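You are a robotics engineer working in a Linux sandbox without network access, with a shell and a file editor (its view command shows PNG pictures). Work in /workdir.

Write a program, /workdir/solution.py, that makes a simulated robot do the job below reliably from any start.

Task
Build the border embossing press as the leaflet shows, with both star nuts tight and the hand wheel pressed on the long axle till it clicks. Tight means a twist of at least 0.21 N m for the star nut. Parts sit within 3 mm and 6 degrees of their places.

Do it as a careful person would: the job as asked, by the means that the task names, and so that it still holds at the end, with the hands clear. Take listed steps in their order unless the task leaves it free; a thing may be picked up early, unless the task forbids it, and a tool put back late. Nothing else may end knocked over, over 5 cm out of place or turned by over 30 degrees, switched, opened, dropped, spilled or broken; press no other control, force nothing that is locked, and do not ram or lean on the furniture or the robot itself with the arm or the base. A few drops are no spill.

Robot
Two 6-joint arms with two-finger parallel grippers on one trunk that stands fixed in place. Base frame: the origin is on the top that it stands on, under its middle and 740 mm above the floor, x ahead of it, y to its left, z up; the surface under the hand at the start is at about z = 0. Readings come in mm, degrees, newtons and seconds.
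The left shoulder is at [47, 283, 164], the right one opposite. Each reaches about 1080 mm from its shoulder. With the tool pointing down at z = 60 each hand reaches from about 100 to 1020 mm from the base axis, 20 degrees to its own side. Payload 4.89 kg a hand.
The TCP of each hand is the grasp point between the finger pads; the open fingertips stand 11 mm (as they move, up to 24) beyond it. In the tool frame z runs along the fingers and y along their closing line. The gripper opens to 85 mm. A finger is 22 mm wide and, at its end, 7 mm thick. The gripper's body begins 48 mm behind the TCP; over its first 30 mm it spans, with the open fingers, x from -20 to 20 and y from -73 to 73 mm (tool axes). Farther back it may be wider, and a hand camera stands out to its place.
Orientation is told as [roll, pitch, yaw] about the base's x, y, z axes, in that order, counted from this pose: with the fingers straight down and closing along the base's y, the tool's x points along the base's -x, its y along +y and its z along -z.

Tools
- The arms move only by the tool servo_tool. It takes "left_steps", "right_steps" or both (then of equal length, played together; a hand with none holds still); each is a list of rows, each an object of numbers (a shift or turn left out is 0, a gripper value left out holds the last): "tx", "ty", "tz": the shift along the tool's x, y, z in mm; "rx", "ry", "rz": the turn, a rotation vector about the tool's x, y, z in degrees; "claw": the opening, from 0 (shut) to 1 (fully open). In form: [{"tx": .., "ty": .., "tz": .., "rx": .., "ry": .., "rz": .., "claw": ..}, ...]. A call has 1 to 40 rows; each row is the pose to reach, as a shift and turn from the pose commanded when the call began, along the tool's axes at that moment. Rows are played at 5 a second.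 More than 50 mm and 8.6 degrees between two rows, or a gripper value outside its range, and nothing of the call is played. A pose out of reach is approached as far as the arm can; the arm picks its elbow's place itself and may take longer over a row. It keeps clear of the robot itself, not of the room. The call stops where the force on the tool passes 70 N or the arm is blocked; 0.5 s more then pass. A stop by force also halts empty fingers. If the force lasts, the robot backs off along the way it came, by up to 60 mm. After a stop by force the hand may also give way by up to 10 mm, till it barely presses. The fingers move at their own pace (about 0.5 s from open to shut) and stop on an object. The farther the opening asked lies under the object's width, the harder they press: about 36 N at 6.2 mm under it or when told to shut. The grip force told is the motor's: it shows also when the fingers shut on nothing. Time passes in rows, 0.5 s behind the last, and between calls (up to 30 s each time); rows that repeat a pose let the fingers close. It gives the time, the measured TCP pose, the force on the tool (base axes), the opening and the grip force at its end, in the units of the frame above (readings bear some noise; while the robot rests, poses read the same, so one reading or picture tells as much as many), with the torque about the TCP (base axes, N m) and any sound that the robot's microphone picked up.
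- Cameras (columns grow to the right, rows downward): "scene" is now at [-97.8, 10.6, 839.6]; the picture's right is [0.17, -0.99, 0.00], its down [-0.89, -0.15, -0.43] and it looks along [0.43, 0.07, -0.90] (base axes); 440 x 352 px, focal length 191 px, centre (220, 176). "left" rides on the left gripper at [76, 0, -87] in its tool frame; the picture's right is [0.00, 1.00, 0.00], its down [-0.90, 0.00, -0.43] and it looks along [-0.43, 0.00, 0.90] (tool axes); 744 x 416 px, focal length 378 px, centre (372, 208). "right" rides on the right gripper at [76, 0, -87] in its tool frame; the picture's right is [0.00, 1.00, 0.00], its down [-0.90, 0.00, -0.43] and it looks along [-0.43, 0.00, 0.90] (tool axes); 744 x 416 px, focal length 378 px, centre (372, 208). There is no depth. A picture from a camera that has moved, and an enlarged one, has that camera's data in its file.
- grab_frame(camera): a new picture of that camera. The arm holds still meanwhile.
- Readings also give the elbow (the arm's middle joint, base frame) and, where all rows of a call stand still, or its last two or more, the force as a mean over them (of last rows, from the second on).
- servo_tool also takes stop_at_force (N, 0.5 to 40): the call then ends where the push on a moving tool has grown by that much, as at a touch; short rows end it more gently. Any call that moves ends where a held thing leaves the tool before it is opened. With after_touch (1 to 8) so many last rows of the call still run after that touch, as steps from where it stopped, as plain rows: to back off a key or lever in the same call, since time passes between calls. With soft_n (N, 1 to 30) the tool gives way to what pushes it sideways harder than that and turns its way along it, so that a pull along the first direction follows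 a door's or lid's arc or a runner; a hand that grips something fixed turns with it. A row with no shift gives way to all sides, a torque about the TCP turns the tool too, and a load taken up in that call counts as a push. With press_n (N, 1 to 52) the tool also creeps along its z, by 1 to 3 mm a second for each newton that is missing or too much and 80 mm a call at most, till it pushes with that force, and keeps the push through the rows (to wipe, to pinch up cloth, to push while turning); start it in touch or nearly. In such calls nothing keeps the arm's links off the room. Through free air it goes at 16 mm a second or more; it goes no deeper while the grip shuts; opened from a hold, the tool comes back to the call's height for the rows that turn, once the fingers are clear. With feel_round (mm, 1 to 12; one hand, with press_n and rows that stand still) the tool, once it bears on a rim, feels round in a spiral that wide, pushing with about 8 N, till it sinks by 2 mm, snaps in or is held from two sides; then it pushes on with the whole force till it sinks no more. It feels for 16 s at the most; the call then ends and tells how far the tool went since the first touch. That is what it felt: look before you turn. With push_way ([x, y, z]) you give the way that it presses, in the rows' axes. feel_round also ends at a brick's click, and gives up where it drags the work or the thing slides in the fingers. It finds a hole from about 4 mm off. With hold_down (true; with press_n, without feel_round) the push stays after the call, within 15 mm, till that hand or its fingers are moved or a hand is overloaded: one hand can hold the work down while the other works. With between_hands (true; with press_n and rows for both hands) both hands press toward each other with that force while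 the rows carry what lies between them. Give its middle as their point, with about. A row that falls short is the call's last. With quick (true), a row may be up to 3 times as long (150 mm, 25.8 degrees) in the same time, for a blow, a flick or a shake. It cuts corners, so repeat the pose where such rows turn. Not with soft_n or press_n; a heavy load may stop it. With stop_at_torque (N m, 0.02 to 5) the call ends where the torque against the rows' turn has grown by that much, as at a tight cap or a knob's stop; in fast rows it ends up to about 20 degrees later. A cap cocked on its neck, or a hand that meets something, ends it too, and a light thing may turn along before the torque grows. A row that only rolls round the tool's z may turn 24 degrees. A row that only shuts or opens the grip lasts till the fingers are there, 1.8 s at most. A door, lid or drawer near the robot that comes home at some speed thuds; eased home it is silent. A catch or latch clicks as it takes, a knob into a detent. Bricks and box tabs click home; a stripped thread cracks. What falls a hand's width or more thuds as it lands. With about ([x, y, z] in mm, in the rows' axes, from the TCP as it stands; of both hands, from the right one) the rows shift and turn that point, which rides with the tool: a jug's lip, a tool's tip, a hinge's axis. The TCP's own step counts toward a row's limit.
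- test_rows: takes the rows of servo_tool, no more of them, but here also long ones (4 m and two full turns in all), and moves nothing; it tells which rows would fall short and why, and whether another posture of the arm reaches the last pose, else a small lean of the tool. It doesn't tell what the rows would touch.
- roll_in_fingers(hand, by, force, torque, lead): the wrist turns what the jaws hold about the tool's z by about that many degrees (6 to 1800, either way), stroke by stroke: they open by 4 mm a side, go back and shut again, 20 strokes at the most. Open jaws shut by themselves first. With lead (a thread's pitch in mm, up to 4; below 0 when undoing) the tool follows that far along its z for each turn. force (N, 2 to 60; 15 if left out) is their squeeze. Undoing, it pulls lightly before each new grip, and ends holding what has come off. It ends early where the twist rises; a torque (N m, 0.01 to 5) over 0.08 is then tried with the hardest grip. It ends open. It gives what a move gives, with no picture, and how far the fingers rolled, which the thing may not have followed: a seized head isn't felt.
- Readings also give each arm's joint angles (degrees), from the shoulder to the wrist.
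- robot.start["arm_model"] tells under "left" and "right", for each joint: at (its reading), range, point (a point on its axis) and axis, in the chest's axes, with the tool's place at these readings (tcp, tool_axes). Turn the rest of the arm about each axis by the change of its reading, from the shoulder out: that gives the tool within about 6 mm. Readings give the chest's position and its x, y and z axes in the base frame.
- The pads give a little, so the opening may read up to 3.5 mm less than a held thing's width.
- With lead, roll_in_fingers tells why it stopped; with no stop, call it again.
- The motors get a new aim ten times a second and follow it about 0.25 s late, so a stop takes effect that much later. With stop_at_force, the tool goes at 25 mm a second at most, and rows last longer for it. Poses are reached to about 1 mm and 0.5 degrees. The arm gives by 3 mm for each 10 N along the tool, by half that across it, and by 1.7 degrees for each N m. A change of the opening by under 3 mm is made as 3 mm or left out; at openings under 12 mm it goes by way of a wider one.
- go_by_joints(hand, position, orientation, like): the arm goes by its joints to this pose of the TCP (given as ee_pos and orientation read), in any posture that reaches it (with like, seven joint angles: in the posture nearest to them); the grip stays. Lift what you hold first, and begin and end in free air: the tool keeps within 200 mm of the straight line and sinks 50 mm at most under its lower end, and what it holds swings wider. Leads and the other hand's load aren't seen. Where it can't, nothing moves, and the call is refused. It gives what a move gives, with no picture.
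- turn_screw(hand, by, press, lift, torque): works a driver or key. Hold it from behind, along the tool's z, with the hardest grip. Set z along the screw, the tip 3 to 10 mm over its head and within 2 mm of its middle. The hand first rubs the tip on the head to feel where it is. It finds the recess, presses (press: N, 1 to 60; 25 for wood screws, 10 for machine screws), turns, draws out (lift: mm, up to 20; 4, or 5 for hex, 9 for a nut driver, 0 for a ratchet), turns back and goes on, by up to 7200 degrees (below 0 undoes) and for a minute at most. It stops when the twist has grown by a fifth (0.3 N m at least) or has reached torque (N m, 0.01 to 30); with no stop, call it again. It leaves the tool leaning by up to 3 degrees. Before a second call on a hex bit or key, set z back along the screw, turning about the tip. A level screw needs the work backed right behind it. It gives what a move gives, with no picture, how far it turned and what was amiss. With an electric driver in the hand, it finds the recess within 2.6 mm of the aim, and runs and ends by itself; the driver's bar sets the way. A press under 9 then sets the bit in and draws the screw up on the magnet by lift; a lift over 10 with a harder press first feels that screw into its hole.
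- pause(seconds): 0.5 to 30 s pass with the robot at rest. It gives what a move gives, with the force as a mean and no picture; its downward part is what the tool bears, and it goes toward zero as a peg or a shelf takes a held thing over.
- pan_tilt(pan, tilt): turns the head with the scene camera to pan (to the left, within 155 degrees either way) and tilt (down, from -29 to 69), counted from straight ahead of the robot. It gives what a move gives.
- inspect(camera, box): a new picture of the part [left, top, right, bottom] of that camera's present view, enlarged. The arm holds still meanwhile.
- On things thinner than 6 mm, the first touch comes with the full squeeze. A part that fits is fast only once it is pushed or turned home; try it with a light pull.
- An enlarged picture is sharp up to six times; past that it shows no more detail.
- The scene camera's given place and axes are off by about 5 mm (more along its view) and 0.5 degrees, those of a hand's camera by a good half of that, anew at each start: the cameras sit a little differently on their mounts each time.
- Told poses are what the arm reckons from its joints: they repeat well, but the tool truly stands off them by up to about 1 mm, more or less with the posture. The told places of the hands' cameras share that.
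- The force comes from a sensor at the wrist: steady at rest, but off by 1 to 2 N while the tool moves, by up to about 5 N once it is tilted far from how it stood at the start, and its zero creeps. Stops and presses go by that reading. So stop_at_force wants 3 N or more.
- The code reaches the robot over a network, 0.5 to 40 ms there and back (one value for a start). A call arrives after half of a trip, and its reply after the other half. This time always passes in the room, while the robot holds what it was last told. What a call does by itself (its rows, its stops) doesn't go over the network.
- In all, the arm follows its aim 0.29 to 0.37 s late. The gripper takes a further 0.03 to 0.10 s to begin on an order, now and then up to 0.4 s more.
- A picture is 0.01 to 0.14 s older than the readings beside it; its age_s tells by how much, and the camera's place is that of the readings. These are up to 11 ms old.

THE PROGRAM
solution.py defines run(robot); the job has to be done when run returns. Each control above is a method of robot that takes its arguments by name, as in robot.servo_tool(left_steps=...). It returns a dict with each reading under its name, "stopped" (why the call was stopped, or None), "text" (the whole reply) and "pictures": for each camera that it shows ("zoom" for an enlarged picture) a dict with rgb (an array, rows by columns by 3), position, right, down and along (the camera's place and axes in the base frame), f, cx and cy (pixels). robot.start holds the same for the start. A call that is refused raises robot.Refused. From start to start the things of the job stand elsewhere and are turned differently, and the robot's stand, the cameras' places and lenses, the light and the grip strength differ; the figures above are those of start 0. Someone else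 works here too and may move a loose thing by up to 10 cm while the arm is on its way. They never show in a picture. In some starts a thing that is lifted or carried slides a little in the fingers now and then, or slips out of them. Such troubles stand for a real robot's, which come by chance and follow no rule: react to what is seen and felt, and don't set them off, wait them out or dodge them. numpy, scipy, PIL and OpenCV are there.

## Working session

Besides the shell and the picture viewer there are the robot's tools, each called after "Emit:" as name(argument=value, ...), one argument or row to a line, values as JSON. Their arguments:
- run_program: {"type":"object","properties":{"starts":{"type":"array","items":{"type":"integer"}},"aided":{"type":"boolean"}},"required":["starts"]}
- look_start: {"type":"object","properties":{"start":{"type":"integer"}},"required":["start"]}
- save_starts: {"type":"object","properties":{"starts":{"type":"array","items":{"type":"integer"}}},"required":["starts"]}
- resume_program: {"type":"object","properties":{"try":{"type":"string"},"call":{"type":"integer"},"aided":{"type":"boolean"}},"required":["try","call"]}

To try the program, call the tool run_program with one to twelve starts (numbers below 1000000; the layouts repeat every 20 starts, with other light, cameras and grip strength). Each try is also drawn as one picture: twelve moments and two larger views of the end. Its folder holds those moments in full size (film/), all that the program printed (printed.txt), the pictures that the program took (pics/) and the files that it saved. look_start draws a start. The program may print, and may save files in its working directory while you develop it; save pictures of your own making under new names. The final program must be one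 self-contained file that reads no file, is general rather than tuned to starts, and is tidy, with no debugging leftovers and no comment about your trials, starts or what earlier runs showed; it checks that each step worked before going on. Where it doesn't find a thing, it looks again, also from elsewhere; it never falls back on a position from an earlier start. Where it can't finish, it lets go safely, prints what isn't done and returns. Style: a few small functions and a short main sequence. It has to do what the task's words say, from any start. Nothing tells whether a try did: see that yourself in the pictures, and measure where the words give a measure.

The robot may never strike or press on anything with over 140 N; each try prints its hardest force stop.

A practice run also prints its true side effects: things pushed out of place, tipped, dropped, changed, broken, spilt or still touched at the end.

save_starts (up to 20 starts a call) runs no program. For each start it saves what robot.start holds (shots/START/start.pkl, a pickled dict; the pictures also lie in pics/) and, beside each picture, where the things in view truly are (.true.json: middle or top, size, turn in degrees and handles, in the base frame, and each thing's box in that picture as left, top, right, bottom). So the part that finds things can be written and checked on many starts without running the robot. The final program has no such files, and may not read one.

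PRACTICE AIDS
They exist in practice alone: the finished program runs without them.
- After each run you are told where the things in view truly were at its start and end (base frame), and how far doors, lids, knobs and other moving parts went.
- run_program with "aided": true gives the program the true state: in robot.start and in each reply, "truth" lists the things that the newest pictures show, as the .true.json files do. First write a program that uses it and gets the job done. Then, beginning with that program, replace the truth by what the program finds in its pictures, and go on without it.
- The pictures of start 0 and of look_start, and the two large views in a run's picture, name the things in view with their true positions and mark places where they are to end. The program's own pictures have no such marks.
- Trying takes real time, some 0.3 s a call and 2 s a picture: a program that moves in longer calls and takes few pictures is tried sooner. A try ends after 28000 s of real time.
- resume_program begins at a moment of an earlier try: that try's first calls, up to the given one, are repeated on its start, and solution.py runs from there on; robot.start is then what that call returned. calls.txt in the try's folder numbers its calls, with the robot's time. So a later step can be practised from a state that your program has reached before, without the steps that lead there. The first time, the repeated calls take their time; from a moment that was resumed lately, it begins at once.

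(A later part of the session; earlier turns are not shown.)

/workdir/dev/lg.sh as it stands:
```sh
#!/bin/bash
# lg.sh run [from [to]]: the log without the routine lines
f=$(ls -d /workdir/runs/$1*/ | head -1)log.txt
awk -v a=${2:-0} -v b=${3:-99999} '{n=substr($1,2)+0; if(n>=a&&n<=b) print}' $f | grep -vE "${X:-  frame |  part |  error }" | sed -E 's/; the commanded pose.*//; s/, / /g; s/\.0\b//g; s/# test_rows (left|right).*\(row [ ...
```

```bash
cd /workdir; for s in 7 15 2; do echo == $s; grep -nE "# servo_tool" runs/023_start$s/log.txt | sed 's/; the commanded.*//' | cut -c1-230 | head -8; done; grep SAVED runs/023_start21/log.txt | tail -1; W=170 dev/lg.sh 023_start2 0 260 | grep -v "found"
```

```text
== 7
168:[372]   # servo_tool the left wrist leant on something, up to 60 N / hardest press of base, trunk or arm so far: 60 N / stops so far: 1 / stopped in row 12 (left hand): the arm was blocked (hand on something outside)
169:[374]   # servo_tool the left wrist leant on something, up to 38 N / hardest press of base, trunk or arm so far: 60 N / stops so far: 2 / stopped in row 3 (left hand): the arm was blocked (hand on something outside)
170:[376]   # servo_tool the left wrist leant on something, up to 47 N / hardest press of base, trunk or arm so far: 60 N / stops so far: 3 / stopped in row 3 (left hand): the arm was blocked (hand on something outside)
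171:[378]   # servo_tool the left wrist leant on something, up to 54 N / hardest press of base, trunk or arm so far: 60 N / stops so far: 4 / stopped in row 2 (left hand): the arm was blocked (hand on something outside)
172:[380]   # servo_tool the left wrist leant on something, up to 59 N / hardest press of base, trunk or arm so far: 60 N / stops so far: 5 / stopped in row 2 (left hand): the arm was blocked (hand on something outside)
173:[382]   # servo_tool the left wrist leant on something, up to 57 N / hardest press of base, trunk or arm so far: 60 N / stops so far: 6 / stopped in row 2 (left hand): the arm was blocked (hand on something outside)
174:[384]   # servo_tool the left wrist leant on something, up to 57 N / hardest press of base, trunk or arm so far: 60 N / stops so far: 7 / stopped in row 2 (left hand): the arm was blocked (hand on something outside)
175:[386]   # servo_tool the left wrist leant on something, up to 57 N / hardest press of base, trunk or arm so far: 60 N / stops so far: 8 / stopped in row 2 (left hand): the arm was blocked (hand on something outside)
== 15
236:[531]   # servo_tool the right wrist leant on something, up to 157 N / hardest press of base, trunk or arm so far: 143 N / stops so far: 1 / stopped in row 17 (right hand): the arm was blocked (hand on something outside)
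237:[533]   # servo_tool the right wrist leant on something, up to 36 N / hardest press of base, trunk or arm so far: 143 N / stops so far: 2 / stopped in row 3 (right hand): the arm was blocked (hand on something outside)
238:[535]   # servo_tool the right wrist leant on something, up to 60 N / hardest press of base, trunk or arm so far: 143 N / stops so far: 3 / stopped in row 3 (right hand): the arm was blocked (hand on something outside)
239:[537]   # servo_tool the right wrist leant on something, up to 103 N / hardest press of base, trunk or arm so far: 143 N / stops so far: 4 / stopped in row 3 (right hand): the arm was blocked (hand on something outside)
240:[539]   # servo_tool the right wrist leant on something, up to 55 N / hardest press of base, trunk or arm so far: 143 N / stops so far: 5 / stopped in row 2 (right hand): the arm was blocked (hand on something outside)
241:[541]   # servo_tool the right wrist leant on something, up to 90 N / hardest press of base, trunk or arm so far: 143 N / stops so far: 6 / stopped in row 3 (right hand): the arm was blocked (hand on something outside)
242:[543]   # servo_tool the right wrist leant on something, up to 77 N / hardest press of base, trunk or arm so far: 143 N / stops so far: 7 / stopped in row 3 (right hand): the arm was blocked (hand on something outside)
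243:[545]   # servo_tool the right wrist leant on something, up to 61 N / hardest press of base, trunk or arm so far: 143 N / stops so far: 8 / stopped in row 3 (right hand): the arm was blocked (hand on something outside)
== 2
19:[82]   # servo_tool the left wrist leant on something, up to 48 N / stops so far: 1 / stopped in row 21 (left hand): the arm was blocked (hand on something outside)
20:[84]   # servo_tool the left wrist leant on something, up to 64 N / stops so far: 2 / stopped in row 3 (left hand): the arm was blocked (hand on something outside)
21:[86]   # servo_tool the left wrist leant on something, up to 76 N / stops so far: 3 / stopped in row 3 (left hand): the arm was blocked (hand on something outside)
22:[88]   # servo_tool the left wrist leant on something, up to 84 N / hardest press of base, trunk or arm so far: 70 N / stops so far: 4 / stopped in row 3 (left hand): the arm was blocked (hand on something outside)
23:[90]   # servo_tool the left wrist leant on something, up to 95 N / hardest press of base, trunk or arm so far: 73 N / stops so far: 5 / stopped in row 3 (left hand): the arm was blocked (hand on something outside)
24:[92]   # servo_tool the left wrist leant on something, up to 170 N / hardest press of base, trunk or arm so far: 73 N / stops so far: 6 / stopped in row 2 (left hand): the arm was blocked (hand on something outside)
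25:[94]   # servo_tool the left wrist leant on something, up to 130 N / hardest press of base, trunk or arm so far: 96 N / stops so far: 7 / stopped in row 2 (left hand): the arm was blocked (hand on something outside)
26:[96]   # servo_tool the left wrist leant on something, up to 75 N / hardest press of base, trunk or arm so far: 96 N / stops so far: 8 / stopped in row 2 (left hand): the arm was blocked (hand on something outside)
[603] SAVED 14 real 1139 cpu 212
[30] mount left 4 [0.9 -3 3.4 0.3 0 -0.2] frame [356 48.9 9.5 -0.1 -0.1 0]
[44] mount right 4 [-3.1 -1.4 -1.2 0.1 -0.1 0] frame [354.9 50 9.1 0 0 -0.1]
[66] doubt [193.3 226.4 23.1] ['white block'] 0.66
[80] examined brass block 2 0.8 [0.4 0.2 -0.8]
[82]   # servo_tool the left wrist leant on something up to 48 N / stops so far: 1 / stopped in row 21 (left hand): the arm was blocked (hand on something outside)
[84]   # servo_tool the left wrist leant on something up to 64 N / stops so far: 2 / stopped in row 3 (left hand): the arm was blocked (hand on something outside)
[86]   # servo_tool the left wrist leant on something up to 76 N / stops so far: 3 / stopped in row 3 (left hand): the arm was blocked (hand on something outside)
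[88]   # servo_tool the left wrist leant on something up to 84 N / hardest press of base trunk or arm so far: 70 N / stops so far: 4 / stopped in row 3 (left hand): the a
[90]   # servo_tool the left wrist leant on something up to 95 N / hardest press of base trunk or arm so far: 73 N / stops so far: 5 / stopped in row 3 (left hand): the a
[92]   # servo_tool the left wrist leant on something up to 170 N / hardest press of base trunk or arm so far: 73 N / stops so far: 6 / stopped in row 2 (left hand): the 
[94]   # servo_tool the left wrist leant on something up to 130 N / hardest press of base trunk or arm so far: 96 N / stops so far: 7 / stopped in row 2 (left hand): the 
[96]   # servo_tool the left wrist leant on something up to 75 N / hardest press of base trunk or arm so far: 96 N / stops so far: 8 / stopped in row 2 (left hand): the a
[98]   # servo_tool the left wrist leant on something up to 73 N / hardest press of base trunk or arm so far: 96 N / stops so far: 9 / stopped in row 2 (left hand): the a
[100]   # servo_tool the left wrist leant on something up to 510 N / hardest press of base trunk or arm so far: 488 N / stops so far: 10 / stopped in row 3 (left hand): t
[102]   # servo_tool the left wrist leant on something up to 393 N / hardest press of base trunk or arm so far: 488 N / stops so far: 11 / stopped in row 3 (left hand): t
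[104]   # servo_tool the left wrist leant on something up to 91 N / hardest press of base trunk or arm so far: 488 N / stops so far: 12 / stopped in row 3 (left hand): th
[106]   # servo_tool the left wrist leant on something up to 163 N / hardest press of base trunk or arm so far: 488 N / stops so far: 13 / stopped in row 3 (left hand): t
[108]   # servo_tool the left wrist leant on something up to 51 N / hardest press of base trunk or arm so far: 488 N / stops so far: 14 / stopped in row 2 (left hand): th
[110]   # servo_tool the left wrist leant on something up to 56 N / hardest press of base trunk or arm so far: 488 N / stops so far: 15 / stopped in row 2 (left hand): th
[112]   # servo_tool the left wrist leant on something up to 57 N / hardest press of base trunk or arm so far: 488 N / stops so far: 16 / stopped in row 2 (left hand): th
[114]   # servo_tool the left wrist leant on something up to 59 N / hardest press of base trunk or arm so far: 488 N / stops so far: 17 / stopped in row 2 (left hand): th
[116]   # servo_tool the left wrist leant on something up to 59 N / hardest press of base trunk or arm so far: 488 N / stops so far: 18 / stopped in row 2 (left hand): th
[118]   # servo_tool the left wrist leant on something up to 59 N / hardest press of base trunk or arm so far: 488 N / stops so far: 19 / stopped in row 2 (left hand): th
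[120]   # servo_tool the left wrist leant on something up to 50 N / hardest press of base trunk or arm so far: 488 N / stops so far: 20 / stopped in row 2 (left hand): th
[122]   # servo_tool the left wrist leant on something up to 61 N / hardest press of base trunk or arm so far: 488 N / stops so far: 21 / stopped in row 2 (left hand): th
[124]   # servo_tool the left wrist leant on something up to 60 N / hardest press of base trunk or arm so far: 488 N / stops so far: 22 / stopped in row 2 (left hand): th
[126]   # servo_tool the left wrist leant on something up to 50 N / hardest press of base trunk or arm so far: 488 N / stops so far: 23 / stopped in row 2 (left hand): th
[128]   # servo_tool the left wrist leant on something up to 51 N / hardest press of base trunk or arm so far: 488 N / stops so far: 24 / stopped in row 2 (left hand): th
[130]   # servo_tool the left wrist leant on something up to 55 N / hardest press of base trunk or arm so far: 488 N / stops so far: 25 / stopped in row 2 (left hand): th
[132]   # servo_tool the left wrist leant on something up to 49 N / hardest press of base trunk or arm so far: 488 N / stops so far: 26 / stopped in row 2 (left hand): th
[134]   # servo_tool the left wrist leant on something up to 54 N / hardest press of base trunk or arm so far: 488 N / stops so far: 27 / stopped in row 2 (left hand): th
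[136]   # servo_tool the left wrist leant on something up to 53 N / hardest press of base trunk or arm so far: 488 N / stops so far: 28 / stopped in row 2 (left hand): th
[138]   # servo_tool the left wrist leant on something up to 57 N / hardest press of base trunk or arm so far: 488 N / stops so far: 29 / stopped in row 2 (left hand): th
[140]   # servo_tool the left wrist leant on something up to 57 N / hardest press of base trunk or arm so far: 488 N / stops so far: 30 / stopped in row 2 (left hand): th
[140] PRINT Hitch: the brass block can't be taken as it lies.
[142]   # servo_tool the left wrist leant on something up to 15 N / hardest press of base trunk or arm so far: 488 N / stops so far: 30
2x [144]   # servo_tool hardest press of base trunk or arm so far: 488 N / stops so far: 30
[148] examined top plate 0 0 0
[148] examined brass block 2 0.91 [-0.7 -0.1 -0.7]
[150]   # servo_tool hardest press of base trunk or arm so far: 488 N / stops so far: 30
[151] hover right 21 [-4 0 19.3] [0 0 -83] 37 [0.1 -0.1 0.3 -0.1 0.7 -0.1] [0.92 217.55]
2x [152]   # servo_tool hardest press of base trunk or arm so far: 488 N / stops so far: 30
[153] down [0.2 -1.2 -0.6 -0.4 0.2 0] [-0.2 0.4 0.3] None
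[154]   # servo_tool hardest press of base trunk or arm so far: 488 N / stops so far: 30
[154] shut 20.8 [-1 0.4 1]
3x [155]   # servo_tool hardest press of base trunk or arm so far: 488 N / stops so far: 30
[160]   # pause hardest press of base trunk or arm so far: 488 N / stops so far: 30
2x [163]   # servo_tool hardest press of base trunk or arm so far: 488 N / stops so far: 30
[165]   # pause hardest press of base trunk or arm so far: 488 N / stops so far: 30
[168]   # servo_tool hardest press of base trunk or arm so far: 488 N / stops so far: 30
[168] in None [0.3 0 -0.6 -0.2 -0.1 -0.2] [-0.4 0.3 1.2]
2x [169]   # servo_tool hardest press of base trunk or arm so far: 488 N / stops so far: 30
[172] check brass block [-0 0.1 -1.3 -0.1 -0.2 -0] True
[172] SAVED 1 real 383 cpu 162
4x [174]   # servo_tool hardest press of base trunk or arm so far: 488 N / stops so far: 30
[181] examined brass block 2 0.84 [0.1 0.2 -0.3]
[183]   # servo_tool the left wrist leant on something up to 54 N / hardest press of base trunk or arm so far: 488 N / stops so far: 31 / stopped in row 21 (left hand): t
[185]   # servo_tool the left wrist leant on something up to 71 N / hardest press of base trunk or arm so far: 488 N / stops so far: 32 / stopped in row 2 (left hand): th
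[187]   # servo_tool the left wrist leant on something up to 53 N / hardest press of base trunk or arm so far: 488 N / stops so far: 33 / stopped in row 3 (left hand): th
[189]   # servo_tool the left wrist leant on something up to 61 N / hardest press of base trunk or arm so far: 488 N / stops so far: 34 / stopped in row 2 (left hand): th
[191]   # servo_tool the left wrist leant on something up to 57 N / hardest press of base trunk or arm so far: 488 N / stops so far: 35 / stopped in row 3 (left hand): th
[193]   # servo_tool the left wrist leant on something up to 57 N / hardest press of base trunk or arm so far: 488 N / stops so far: 36 / stopped in row 3 (left hand): th
[195]   # servo_tool the left wrist leant on something up to 164 N / hardest press of base trunk or arm so far: 488 N / stops so far: 37 / stopped in row 2 (left hand): t
[197]   # servo_tool the left wrist leant on something up to 126 N / hardest press of base trunk or arm so far: 488 N / stops so far: 38 / stopped in row 2 (left hand): t
[199]   # servo_tool the left wrist leant on something up to 48 N / hardest press of base trunk or arm so far: 488 N / stops so far: 39 / stopped in row 3 (left hand): th
[201]   # servo_tool the left wrist leant on something up to 62 N / hardest press of base trunk or arm so far: 488 N / stops so far: 40 / stopped in row 2 (left hand): th
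[203]   # servo_tool the left wrist leant on something up to 93 N / hardest press of base trunk or arm so far: 488 N / stops so far: 41 / stopped in row 2 (left hand): th
[205]   # servo_tool the left wrist leant on something up to 59 N / hardest press of base trunk or arm so far: 488 N / stops so far: 42 / stopped in row 3 (left hand): th
[207]   # servo_tool the left wrist leant on something up to 67 N / hardest press of base trunk or arm so far: 488 N / stops so far: 43 / stopped in row 3 (left hand): th
[209]   # servo_tool the left wrist leant on something up to 115 N / hardest press of base trunk or arm so far: 488 N / stops so far: 44 / stopped in row 3 (left hand): t
[211]   # servo_tool the left wrist leant on something up to 711 N / hardest press of base trunk or arm so far: 695 N / stops so far: 45 / stopped in row 2 (left hand): t
[213]   # servo_tool the left wrist leant on something up to 59 N / hardest press of base trunk or arm so far: 695 N / stops so far: 46 / stopped in row 3 (left hand): th
[215]   # servo_tool the left wrist leant on something up to 639 N / hardest press of base trunk or arm so far: 695 N / stops so far: 47 / stopped in row 3 (left hand): t
[217]   # servo_tool the left wrist leant on something up to 74 N / hardest press of base trunk or arm so far: 695 N / stops so far: 48 / stopped in row 2 (left hand): th
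[219]   # servo_tool the left wrist leant on something up to 56 N / hardest press of base trunk or arm so far: 695 N / stops so far: 49 / stopped in row 2 (left hand): th
[221]   # servo_tool the left wrist leant on something up to 54 N / hardest press of base trunk or arm so far: 695 N / stops so far: 50 / stopped in row 2 (left hand): th
[223]   # servo_tool the left wrist leant on something up to 53 N / hardest press of base trunk or arm so far: 695 N / stops so far: 51 / stopped in row 2 (left hand): th
[225]   # servo_tool the left wrist leant on something up to 82 N / hardest press of base trunk or arm so far: 695 N / stops so far: 52 / stopped in row 2 (left hand): th
[227]   # servo_tool the left wrist leant on something up to 52 N / hardest press of base trunk or arm so far: 695 N / stops so far: 53 / stopped in row 3 (left hand): th
[229]   # servo_tool the left wrist leant on something up to 51 N / hardest press of base trunk or arm so far: 695 N / stops so far: 54 / stopped in row 3 (left hand): th
[231]   # servo_tool the left wrist leant on something up to 50 N / hardest press of base trunk or arm so far: 695 N / stops so far: 55 / stopped in row 3 (left hand): th
[233]   # servo_tool the left wrist leant on something up to 52 N / hardest press of base trunk or arm so far: 695 N / stops so far: 56 / stopped in row 2 (left hand): th
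[235]   # servo_tool the left wrist leant on something up to 55 N / hardest press of base trunk or arm so far: 695 N / stops so far: 57 / stopped in row 2 (left hand): th
[237]   # servo_tool the left wrist leant on something up to 55 N / hardest press of base trunk or arm so far: 695 N / stops so far: 58 / stopped in row 2 (left hand): th
[239]   # servo_tool the left wrist leant on something up to 57 N / hardest press of base trunk or arm so far: 695 N / stops so far: 59 / stopped in row 2 (left hand): th
[241]   # servo_tool the left wrist leant on something up to 60 N / hardest press of base trunk or arm so far: 695 N / stops so far: 60 / stopped in row 2 (left hand): th
[241] PRINT Hitch: the brass block can't be taken as it lies.
[243]   # servo_tool the left wrist leant on something up to 15 N / hardest press of base trunk or arm so far: 695 N / stops so far: 60
[246]   # servo_tool hardest press of base trunk or arm so far: 695 N / stops so far: 60
[247] examined brass block 2 0.8 [0 -0.3 0.1]
[249]   # servo_tool the left wrist leant on something up to 44 N / hardest press of base trunk or arm so far: 695 N / stops so far: 61 / stopped in row 21 (left hand): t
[251]   # servo_tool the left wrist leant on something up to 35 N / hardest press of base trunk or arm so far: 695 N / stops so far: 62 / stopped in row 4 (left hand): th
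[253]   # servo_tool the left wrist leant on something up to 39 N / hardest press of base trunk or arm so far: 695 N / stops so far: 63 / stopped in row 3 (left hand): th
[255]   # servo_tool the left wrist leant on something up to 89 N / hardest press of base trunk or arm so far: 695 N / stops so far: 64 / stopped in row 3 (left hand): th
[257]   # servo_tool the left wrist leant on something up to 113 N / hardest press of base trunk or arm so far: 695 N / stops so far: 65 / stopped in row 3 (left hand): t
[259]   # servo_tool the left wrist leant on something up to 58 N / hardest press of base trunk or arm so far: 695 N / stops so far: 66 / stopped in row 2 (left hand): th
```

View /workdir/runs/023_start2/film.png

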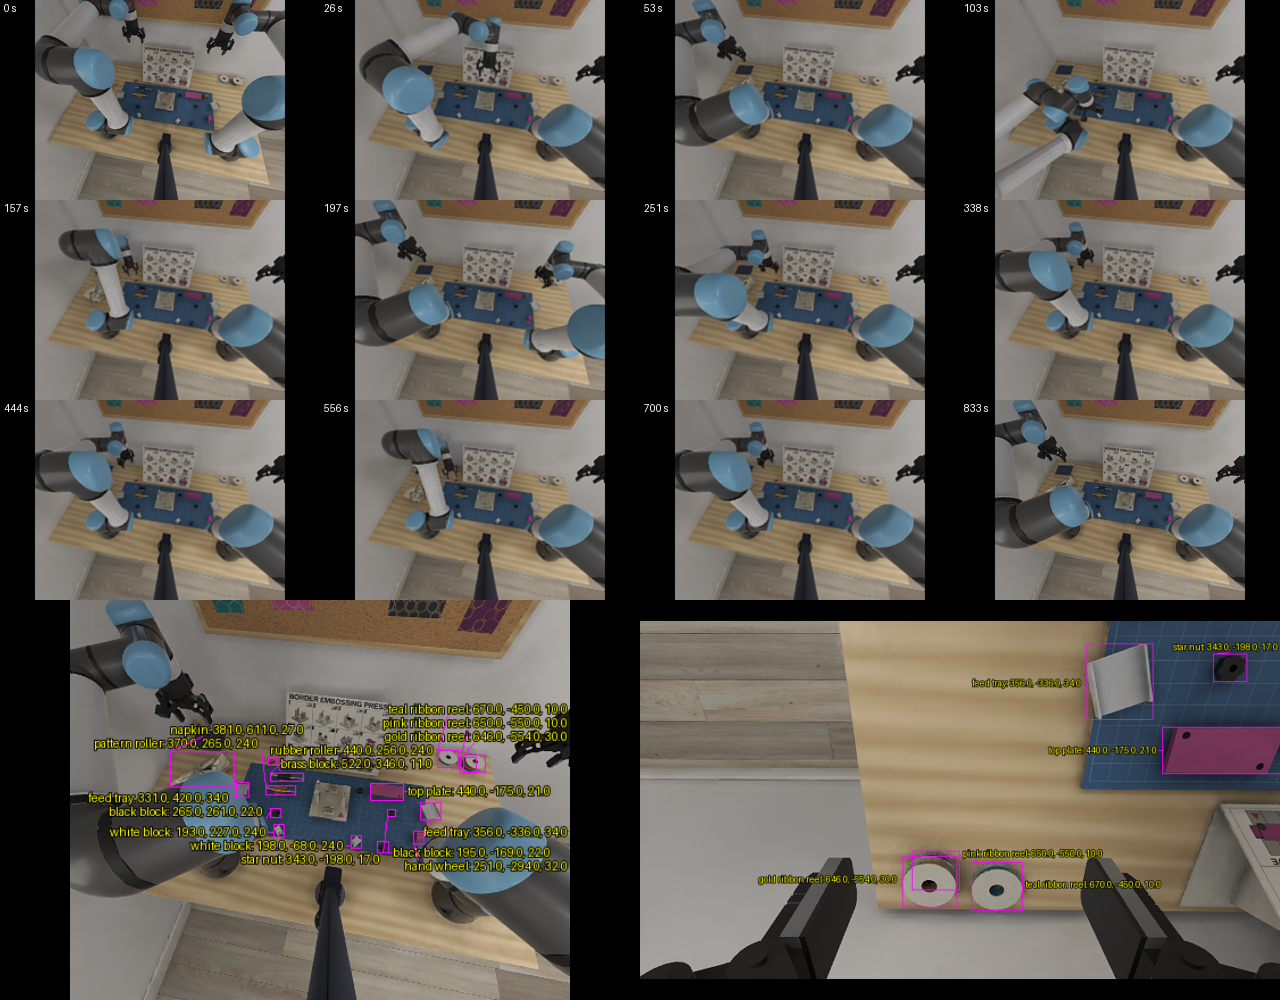

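```bash
cd /workdir && wc -l src/*.py && cat src/10_base.py src/20_solid.py src/25_parts.py
```

```text
   83 src/10_base.py
   87 src/20_solid.py
  103 src/25_parts.py
  135 src/30_fit.py
  131 src/35_search.py
  197 src/40_arm.py
  264 src/50_bench.py
  234 src/60_plan.py
  162 src/70_shop.py
  307 src/80_build.py
 1703 total
"""Builds the border embossing press with two arms and their hand cameras.

Lengths are in mm, angles in degrees, and a pose is a 4 x 4 matrix in the base frame.
"""
import collections
import functools
import heapq
import itertools

import cv2
import numpy as np
from scipy.optimize import least_squares
from scipy.spatial import ConvexHull
from scipy.spatial.transform import Rotation

X, Y, Z = np.eye(3)


class Trouble(Exception):
    """A step did not go as planned."""


# ---------------------------------------------------------------- poses

def unit(v):
    v = np.asarray(v, float)
    return v / (np.linalg.norm(v, axis=-1, keepdims=True) + 1e-12)


def turn(vector):
    """The rotation matrix of a rotation vector."""
    return cv2.Rodrigues(np.radians(np.asarray(vector, float)))[0]


def turn_vector(rotation):
    return Rotation.from_matrix(rotation).as_rotvec(degrees=True)


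def angle(a, b):
    return np.degrees(np.arccos(np.clip(unit(a) @ unit(b), -1, 1)))


def swing(a, b):
    """The least rotation that takes direction a to direction b."""
    axis = np.cross(unit(a), unit(b))
    if np.linalg.norm(axis) < 1e-6:
        axis = np.cross(a, X if abs(unit(a)[0]) < 0.9 else Y)
    return turn(unit(axis) * angle(a, b))


def from_line(points, a, b):
    """The least distance of the points from the stretch between a and b."""
    along = np.clip((points - a) @ (b - a) / ((b - a) @ (b - a)), 0, 1)
    return np.linalg.norm(points - a - along[:, None] * (b - a), axis=1).min()


def pose(position=(0, 0, 0), rotation=np.eye(3)):
    result = np.eye(4)
    result[:3, :3], result[:3, 3] = rotation, position
    return result


def inv(p):
    return pose(-p[:3, :3].T @ p[:3, 3], p[:3, :3].T)


def apply(p, points):
    return np.asarray(points, float) @ p[:3, :3].T + p[:3, 3]


def shifted(p, by):
    return pose(p[:3, 3] + by, p[:3, :3])


def difference(a, b):
    """The shift and the turn (base axes) that lead from pose a to pose b."""
    return np.r_[b[:3, 3] - a[:3, 3], turn_vector(b[:3, :3] @ a[:3, :3].T)]


def nudged(p, by):
    return pose(p[:3, 3] + by[:3], turn(by[3:]) @ p[:3, :3])


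# ---------------------------------------------------------------- shapes

class Solid:
    """A shape made of convex pieces, with sample points along its edges and printed or drilled marks."""

    def __init__(self, pieces, marks=(), step=1.5):
        self.pieces = [np.asarray(piece, float) for piece in pieces]
        hulls = [ConvexHull(piece) for piece in self.pieces]
        self.planes = [np.unique(hull.equations.round(5), axis=0) for hull in hulls]
        self.corners = np.vstack(self.pieces)
        self.radius = np.linalg.norm(self.corners, axis=1).max()
        self.bounds = self.corners.min(axis=0), self.corners.max(axis=0)
        self.step = step
        self.lines = [line for hull in hulls for line in self.hull_edges(hull)]
        self.lines += [(a, b, n, n) for ring, n in marks for a, b in zip(ring, np.roll(ring, 1, 0))]
        self.samples = None

    @staticmethod
    def hull_edges(hull):
        for i, neighbours in enumerate(hull.neighbors):
            for k, j in enumerate(neighbours):
                n1, n2 = hull.equations[i, :3], hull.equations[j, :3]
                if j > i and n1 @ n2 < 0.9999:
                    a, b = hull.points[np.delete(hull.simplices[i], k)]
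                    yield a, b, n1, n2

    def edges(self):
        """Points on the outer edges: place, direction, both face normals, length, and whether sharp."""
        if self.samples is None:
            rows = []
            for a, b, n1, n2 in self.lines:
                length = np.linalg.norm(b - a)
                count = max(1, round(length / self.step))
                rows += [np.r_[a + (b - a) * (i + 0.5) / count, (b - a) / length, n1, n2, length / count]
                         for i in range(count)]
            point, along, n1, n2, length = np.split(np.array(rows), [3, 6, 9, 12], axis=1)
            bend = np.sum(n1 * n2, axis=1, keepdims=True)
            beyond = [point + 0.2 * unit(a - b * bend) - 0.02 * b for a, b in ((n1, n2), (n2, n1))]
            keep = (bend[:, 0] > 0.9999) | ((self.clearance(beyond[0]) > 0) & (self.clearance(beyond[1]) > 0))
            sharp = (bend[:, 0] < 0.8) | (bend[:, 0] > 0.9999)
            self.samples = [v[keep] for v in (point, along, n1, n2, length[:, 0], sharp)]
        return self.samples

    def clearance(self, points):
        """A lower bound of each point's distance from the shape; negative inside."""
        return np.min([(points @ e[:, :3].T + e[:, 3]).max(axis=1) for e in self.planes], axis=0)

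    def nearest(self, points, enough):
        """The clearance of the nearest of many points, up to enough."""
        points = points[np.all((points > self.bounds[0] - enough) & (points < self.bounds[1] + enough), axis=1)]
        return min(enough, self.clearance(points).min()) if len(points) else enough

    def hides(self, points, eye):
        """Which of the points this shape hides from the eye."""
        hidden = np.zeros(len(points), bool)
        for e in self.planes:
            near, far = points @ e[:, :3].T + e[:, 3] + 0.02, e[:, :3] @ eye + e[:, 3] + 0.02
            cut = near / (near - far + 1e-12)
            enter = np.where(near > far, cut, 0).max(axis=1).clip(0)
            leave = np.where(near > far, 1, cut).min(axis=1)
            hidden |= enter < leave
        return hidden


def hidden_share(points, eye, things):
    """The share of the points that the things, as (solid, pose), hide from the eye."""
    return np.any([solid.hides(apply(inv(place), points), apply(inv(place), eye)) for solid, place in things], 0).mean()


def box(xs, ys, zs):
    return np.array(list(itertools.product(xs, ys, zs)), float)


def both(value):
    return -value, value


def circle(radius, centre=(0, 0, 0), axis=Z, sides=24):
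    a = np.arange(sides) * 2 * np.pi / sides
    return radius * np.c_[np.cos(a), np.sin(a), 0 * a] @ swing(Z, axis).T + centre


def cylinder(radius, start, end, sides=24):
    axis = np.subtract(end, start)
    return np.vstack([circle(radius, centre, axis, sides) for centre in (start, end)])


def star(points, outer, inner, half_heights, axis=Z):
    tips, dips = circle(outer, sides=points), circle(inner, sides=2 * points)[1::2]
    return [np.array([p + z * Z for p in (0 * Z, dips[k - 1], tips[k], dips[k]) for z in half_heights])
            @ swing(Z, axis).T for k in range(points)]


def block_shape(height, grooved):
    """A bearing block: four flanges, and a half bore in the top (1) or bottom (-1) faces named."""
    def section(x):
        dip = np.sqrt(max(5.4 ** 2 - x ** 2, 0))
        return [(x, y, s * (height / 2 - dip * (s in grooved))) for y in both(10.5) for s in both(1)]

    xs = np.r_[11.55, 5.4 * np.cos(np.linspace(0, np.pi, 6)), -11.55]
    flanges = [box((11.55 * i, 17 * i), (7.5 * j, 10.5 * j), both(height / 2)) for i in both(1) for j in both(1)]
    return Solid([section(a) + section(b) for a, b in zip(xs, xs[1:])] + flanges)


def roller_shape(right_axle):
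    return Solid([cylinder(14.5, -28.1 * Y, 28.1 * Y), cylinder(7.9, -42.3 * Y, 42.3 * Y),
                  cylinder(4.7, -right_axle * Y, 64 * Y)], step=3)


def rounded_slab(half_x, half_y, height, radius):
    quarter = circle(1, sides=12)[:4, :2]
    return np.unique(np.vstack([box(both(half_x - radius * (1 - out * x)), both(half_y - radius * (1 - out * y)),
                                    (radius * (1 - up), height - radius * (1 - up)))
                                for out, up in quarter for x, y in quarter]).round(6), axis=0)


def frame_shape():
    pieces = [rounded_slab(80.6, 75.4, 17.6, 3.7)]
    for j in both(1):
        wall, stud = (46.6 * j, 59.9 * j), j * STUD
        pieces += [box((12.2 * i, 28 * i), wall, (17, 101.8)) for i in both(1)]
        pieces += [box(both(12.2), wall, (17, 30)), cylinder(4, stud + 101 * Z, stud + 121.3 * Z, 16)]
        pieces += [box((a * j, (a + 4) * j), both(22.5), (17, 26.9)) for a in (33.8, 62.7)]
        pieces += [box((33.8 * j, 66.7 * j), (18.5 * i, 22.5 * i), (17, 26.9)) for i in both(1)]
    return Solid(pieces, [(TRIANGLE, Z)], step=3)


def tray_shape():
    lips = [box(both(30), (26.35 * j, 29 * j), (17, 25.15)) for j in both(1)]
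    return Solid([box(both(30), both(29), (13.45, 17)), box(both(12), both(17.85), (-25.15, 13.45))] + lips, step=2)


def plate_shape():
    holes = [(circle(4.7, j * STUD + 4 * k * Z), k * Z) for j in both(1) for k in both(1)]
    return Solid([box(both(29), both(66.1), both(4))], holes, step=2.5)


def nut_shape():
    return Solid(star(7, 15, 12.9, (-2.5, 8)) + [cylinder(8.5, -8 * Z, -2.5 * Z)],
                 [(circle(4.3, 8 * k * Z), k * Z) for k in both(1)])


def wheel_shape():
    return Solid([piece @ turn(15 * Y) for piece in star(12, 24.15, 22.6, both(10.7), Y)],
                 [(circle(5.15, 10.7 * Y, Y), Y)], step=2)


def turns(axis, count):
    return [turn(axis * 360 * k / count) for k in range(count)]


class Kind:
    """A sort of part, described in the way round that it sits in the press."""

    def __init__(self, name, colour, solid, alike, grips, spin=None):
        self.name, self.colour, self.solid = name, colour, solid
        self.alike = [pose(rotation=r) for r in alike]  # the turns that leave it looking the same
        self.grips = grips                              # (closing line, middle, width)
        self.spin = spin                                # the axis about which its turn in the press is free

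    def spun_like(self, place, like):
        """The pose, with its free turn taken from another one."""
        if self.spin is None:
            return place
        return pose(place[:3, 3], swing(like[:3, :3] @ self.spin, place[:3, :3] @ self.spin) @ like[:3, :3])


STUD = np.array([20.05, 53.15, 0])
TRIANGLE = np.array([(-43.8, -50.3, 17.6), (-69.4, -63.9, 17.6), (-69.4, -36.8, 17.6)])  # marks the wheel's side
BLOCK_GRIPS = [(Y, 0 * Z, 21), (X, 0 * Z, 34)]
HALF_TURN, EITHER_WAY_UP = turns(Z, 2), [a @ b for a in turns(Z, 2) for b in turns(X, 2)]
BRASS = Kind("brass block", "yellow", block_shape(16, [1]), HALF_TURN, BLOCK_GRIPS + [(Z, 0 * Z, 16)])
WHITE = Kind("white block", "pale", block_shape(30, [1, -1]), EITHER_WAY_UP, BLOCK_GRIPS + [(Z, 0 * Z, 30)])
BLACK = Kind("black block", "dark", block_shape(26, [-1]), HALF_TURN, BLOCK_GRIPS + [(Z, 0 * Z, 26)])
RUBBER = Kind("rubber roller", "dark", roller_shape(82), turns(Y, 24), [(X, 0 * Z, 29)], Y)
PATTERN = Kind("pattern roller", "yellow", roller_shape(64), [a @ b for a in HALF_TURN for b in turns(Y, 24)],
               [(X, 0 * Z, 29)], Y)
TRAY = Kind("feed tray", "pale", tray_shape(), HALF_TURN, [(Y, 19 * Z, 58), (X, 15 * Z, 60), (X, -6 * Z, 24),
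                                                           (Y, -6 * Z, 36)])
PLATE = Kind("top plate", "pink", plate_shape(), HALF_TURN, [(X, 0 * Z, 58)])
NUT = Kind("star nut", "dark", nut_shape(), turns(Z, 7), [(X, 0.75 * X + 3 * Z, 28.5), (Y, 3 * Z, 29.2)], Z)
WHEEL = Kind("hand wheel", "pink", wheel_shape(), turns(Y, 12), [(X, 0 * Z, 46.7), (Y, 0 * Z, 21.4)], Y)
ROLLERS = RUBBER, PATTERN
FRAME = frame_shape()
BOARD_TOP = 9
BOARD = Solid([box(both(165), both(390), (-BOARD_TOP, 0))], step=8)
BORDER = Solid([box(both(900), (0, 200), (0, 900))], step=300)  # of the space that the arms keep to
LEAFLET = Solid([[(x, y, z) for x, z in ((-96.5, 0), (96.5, 0), (0, 265)) for y in both(210)]], step=8)
```

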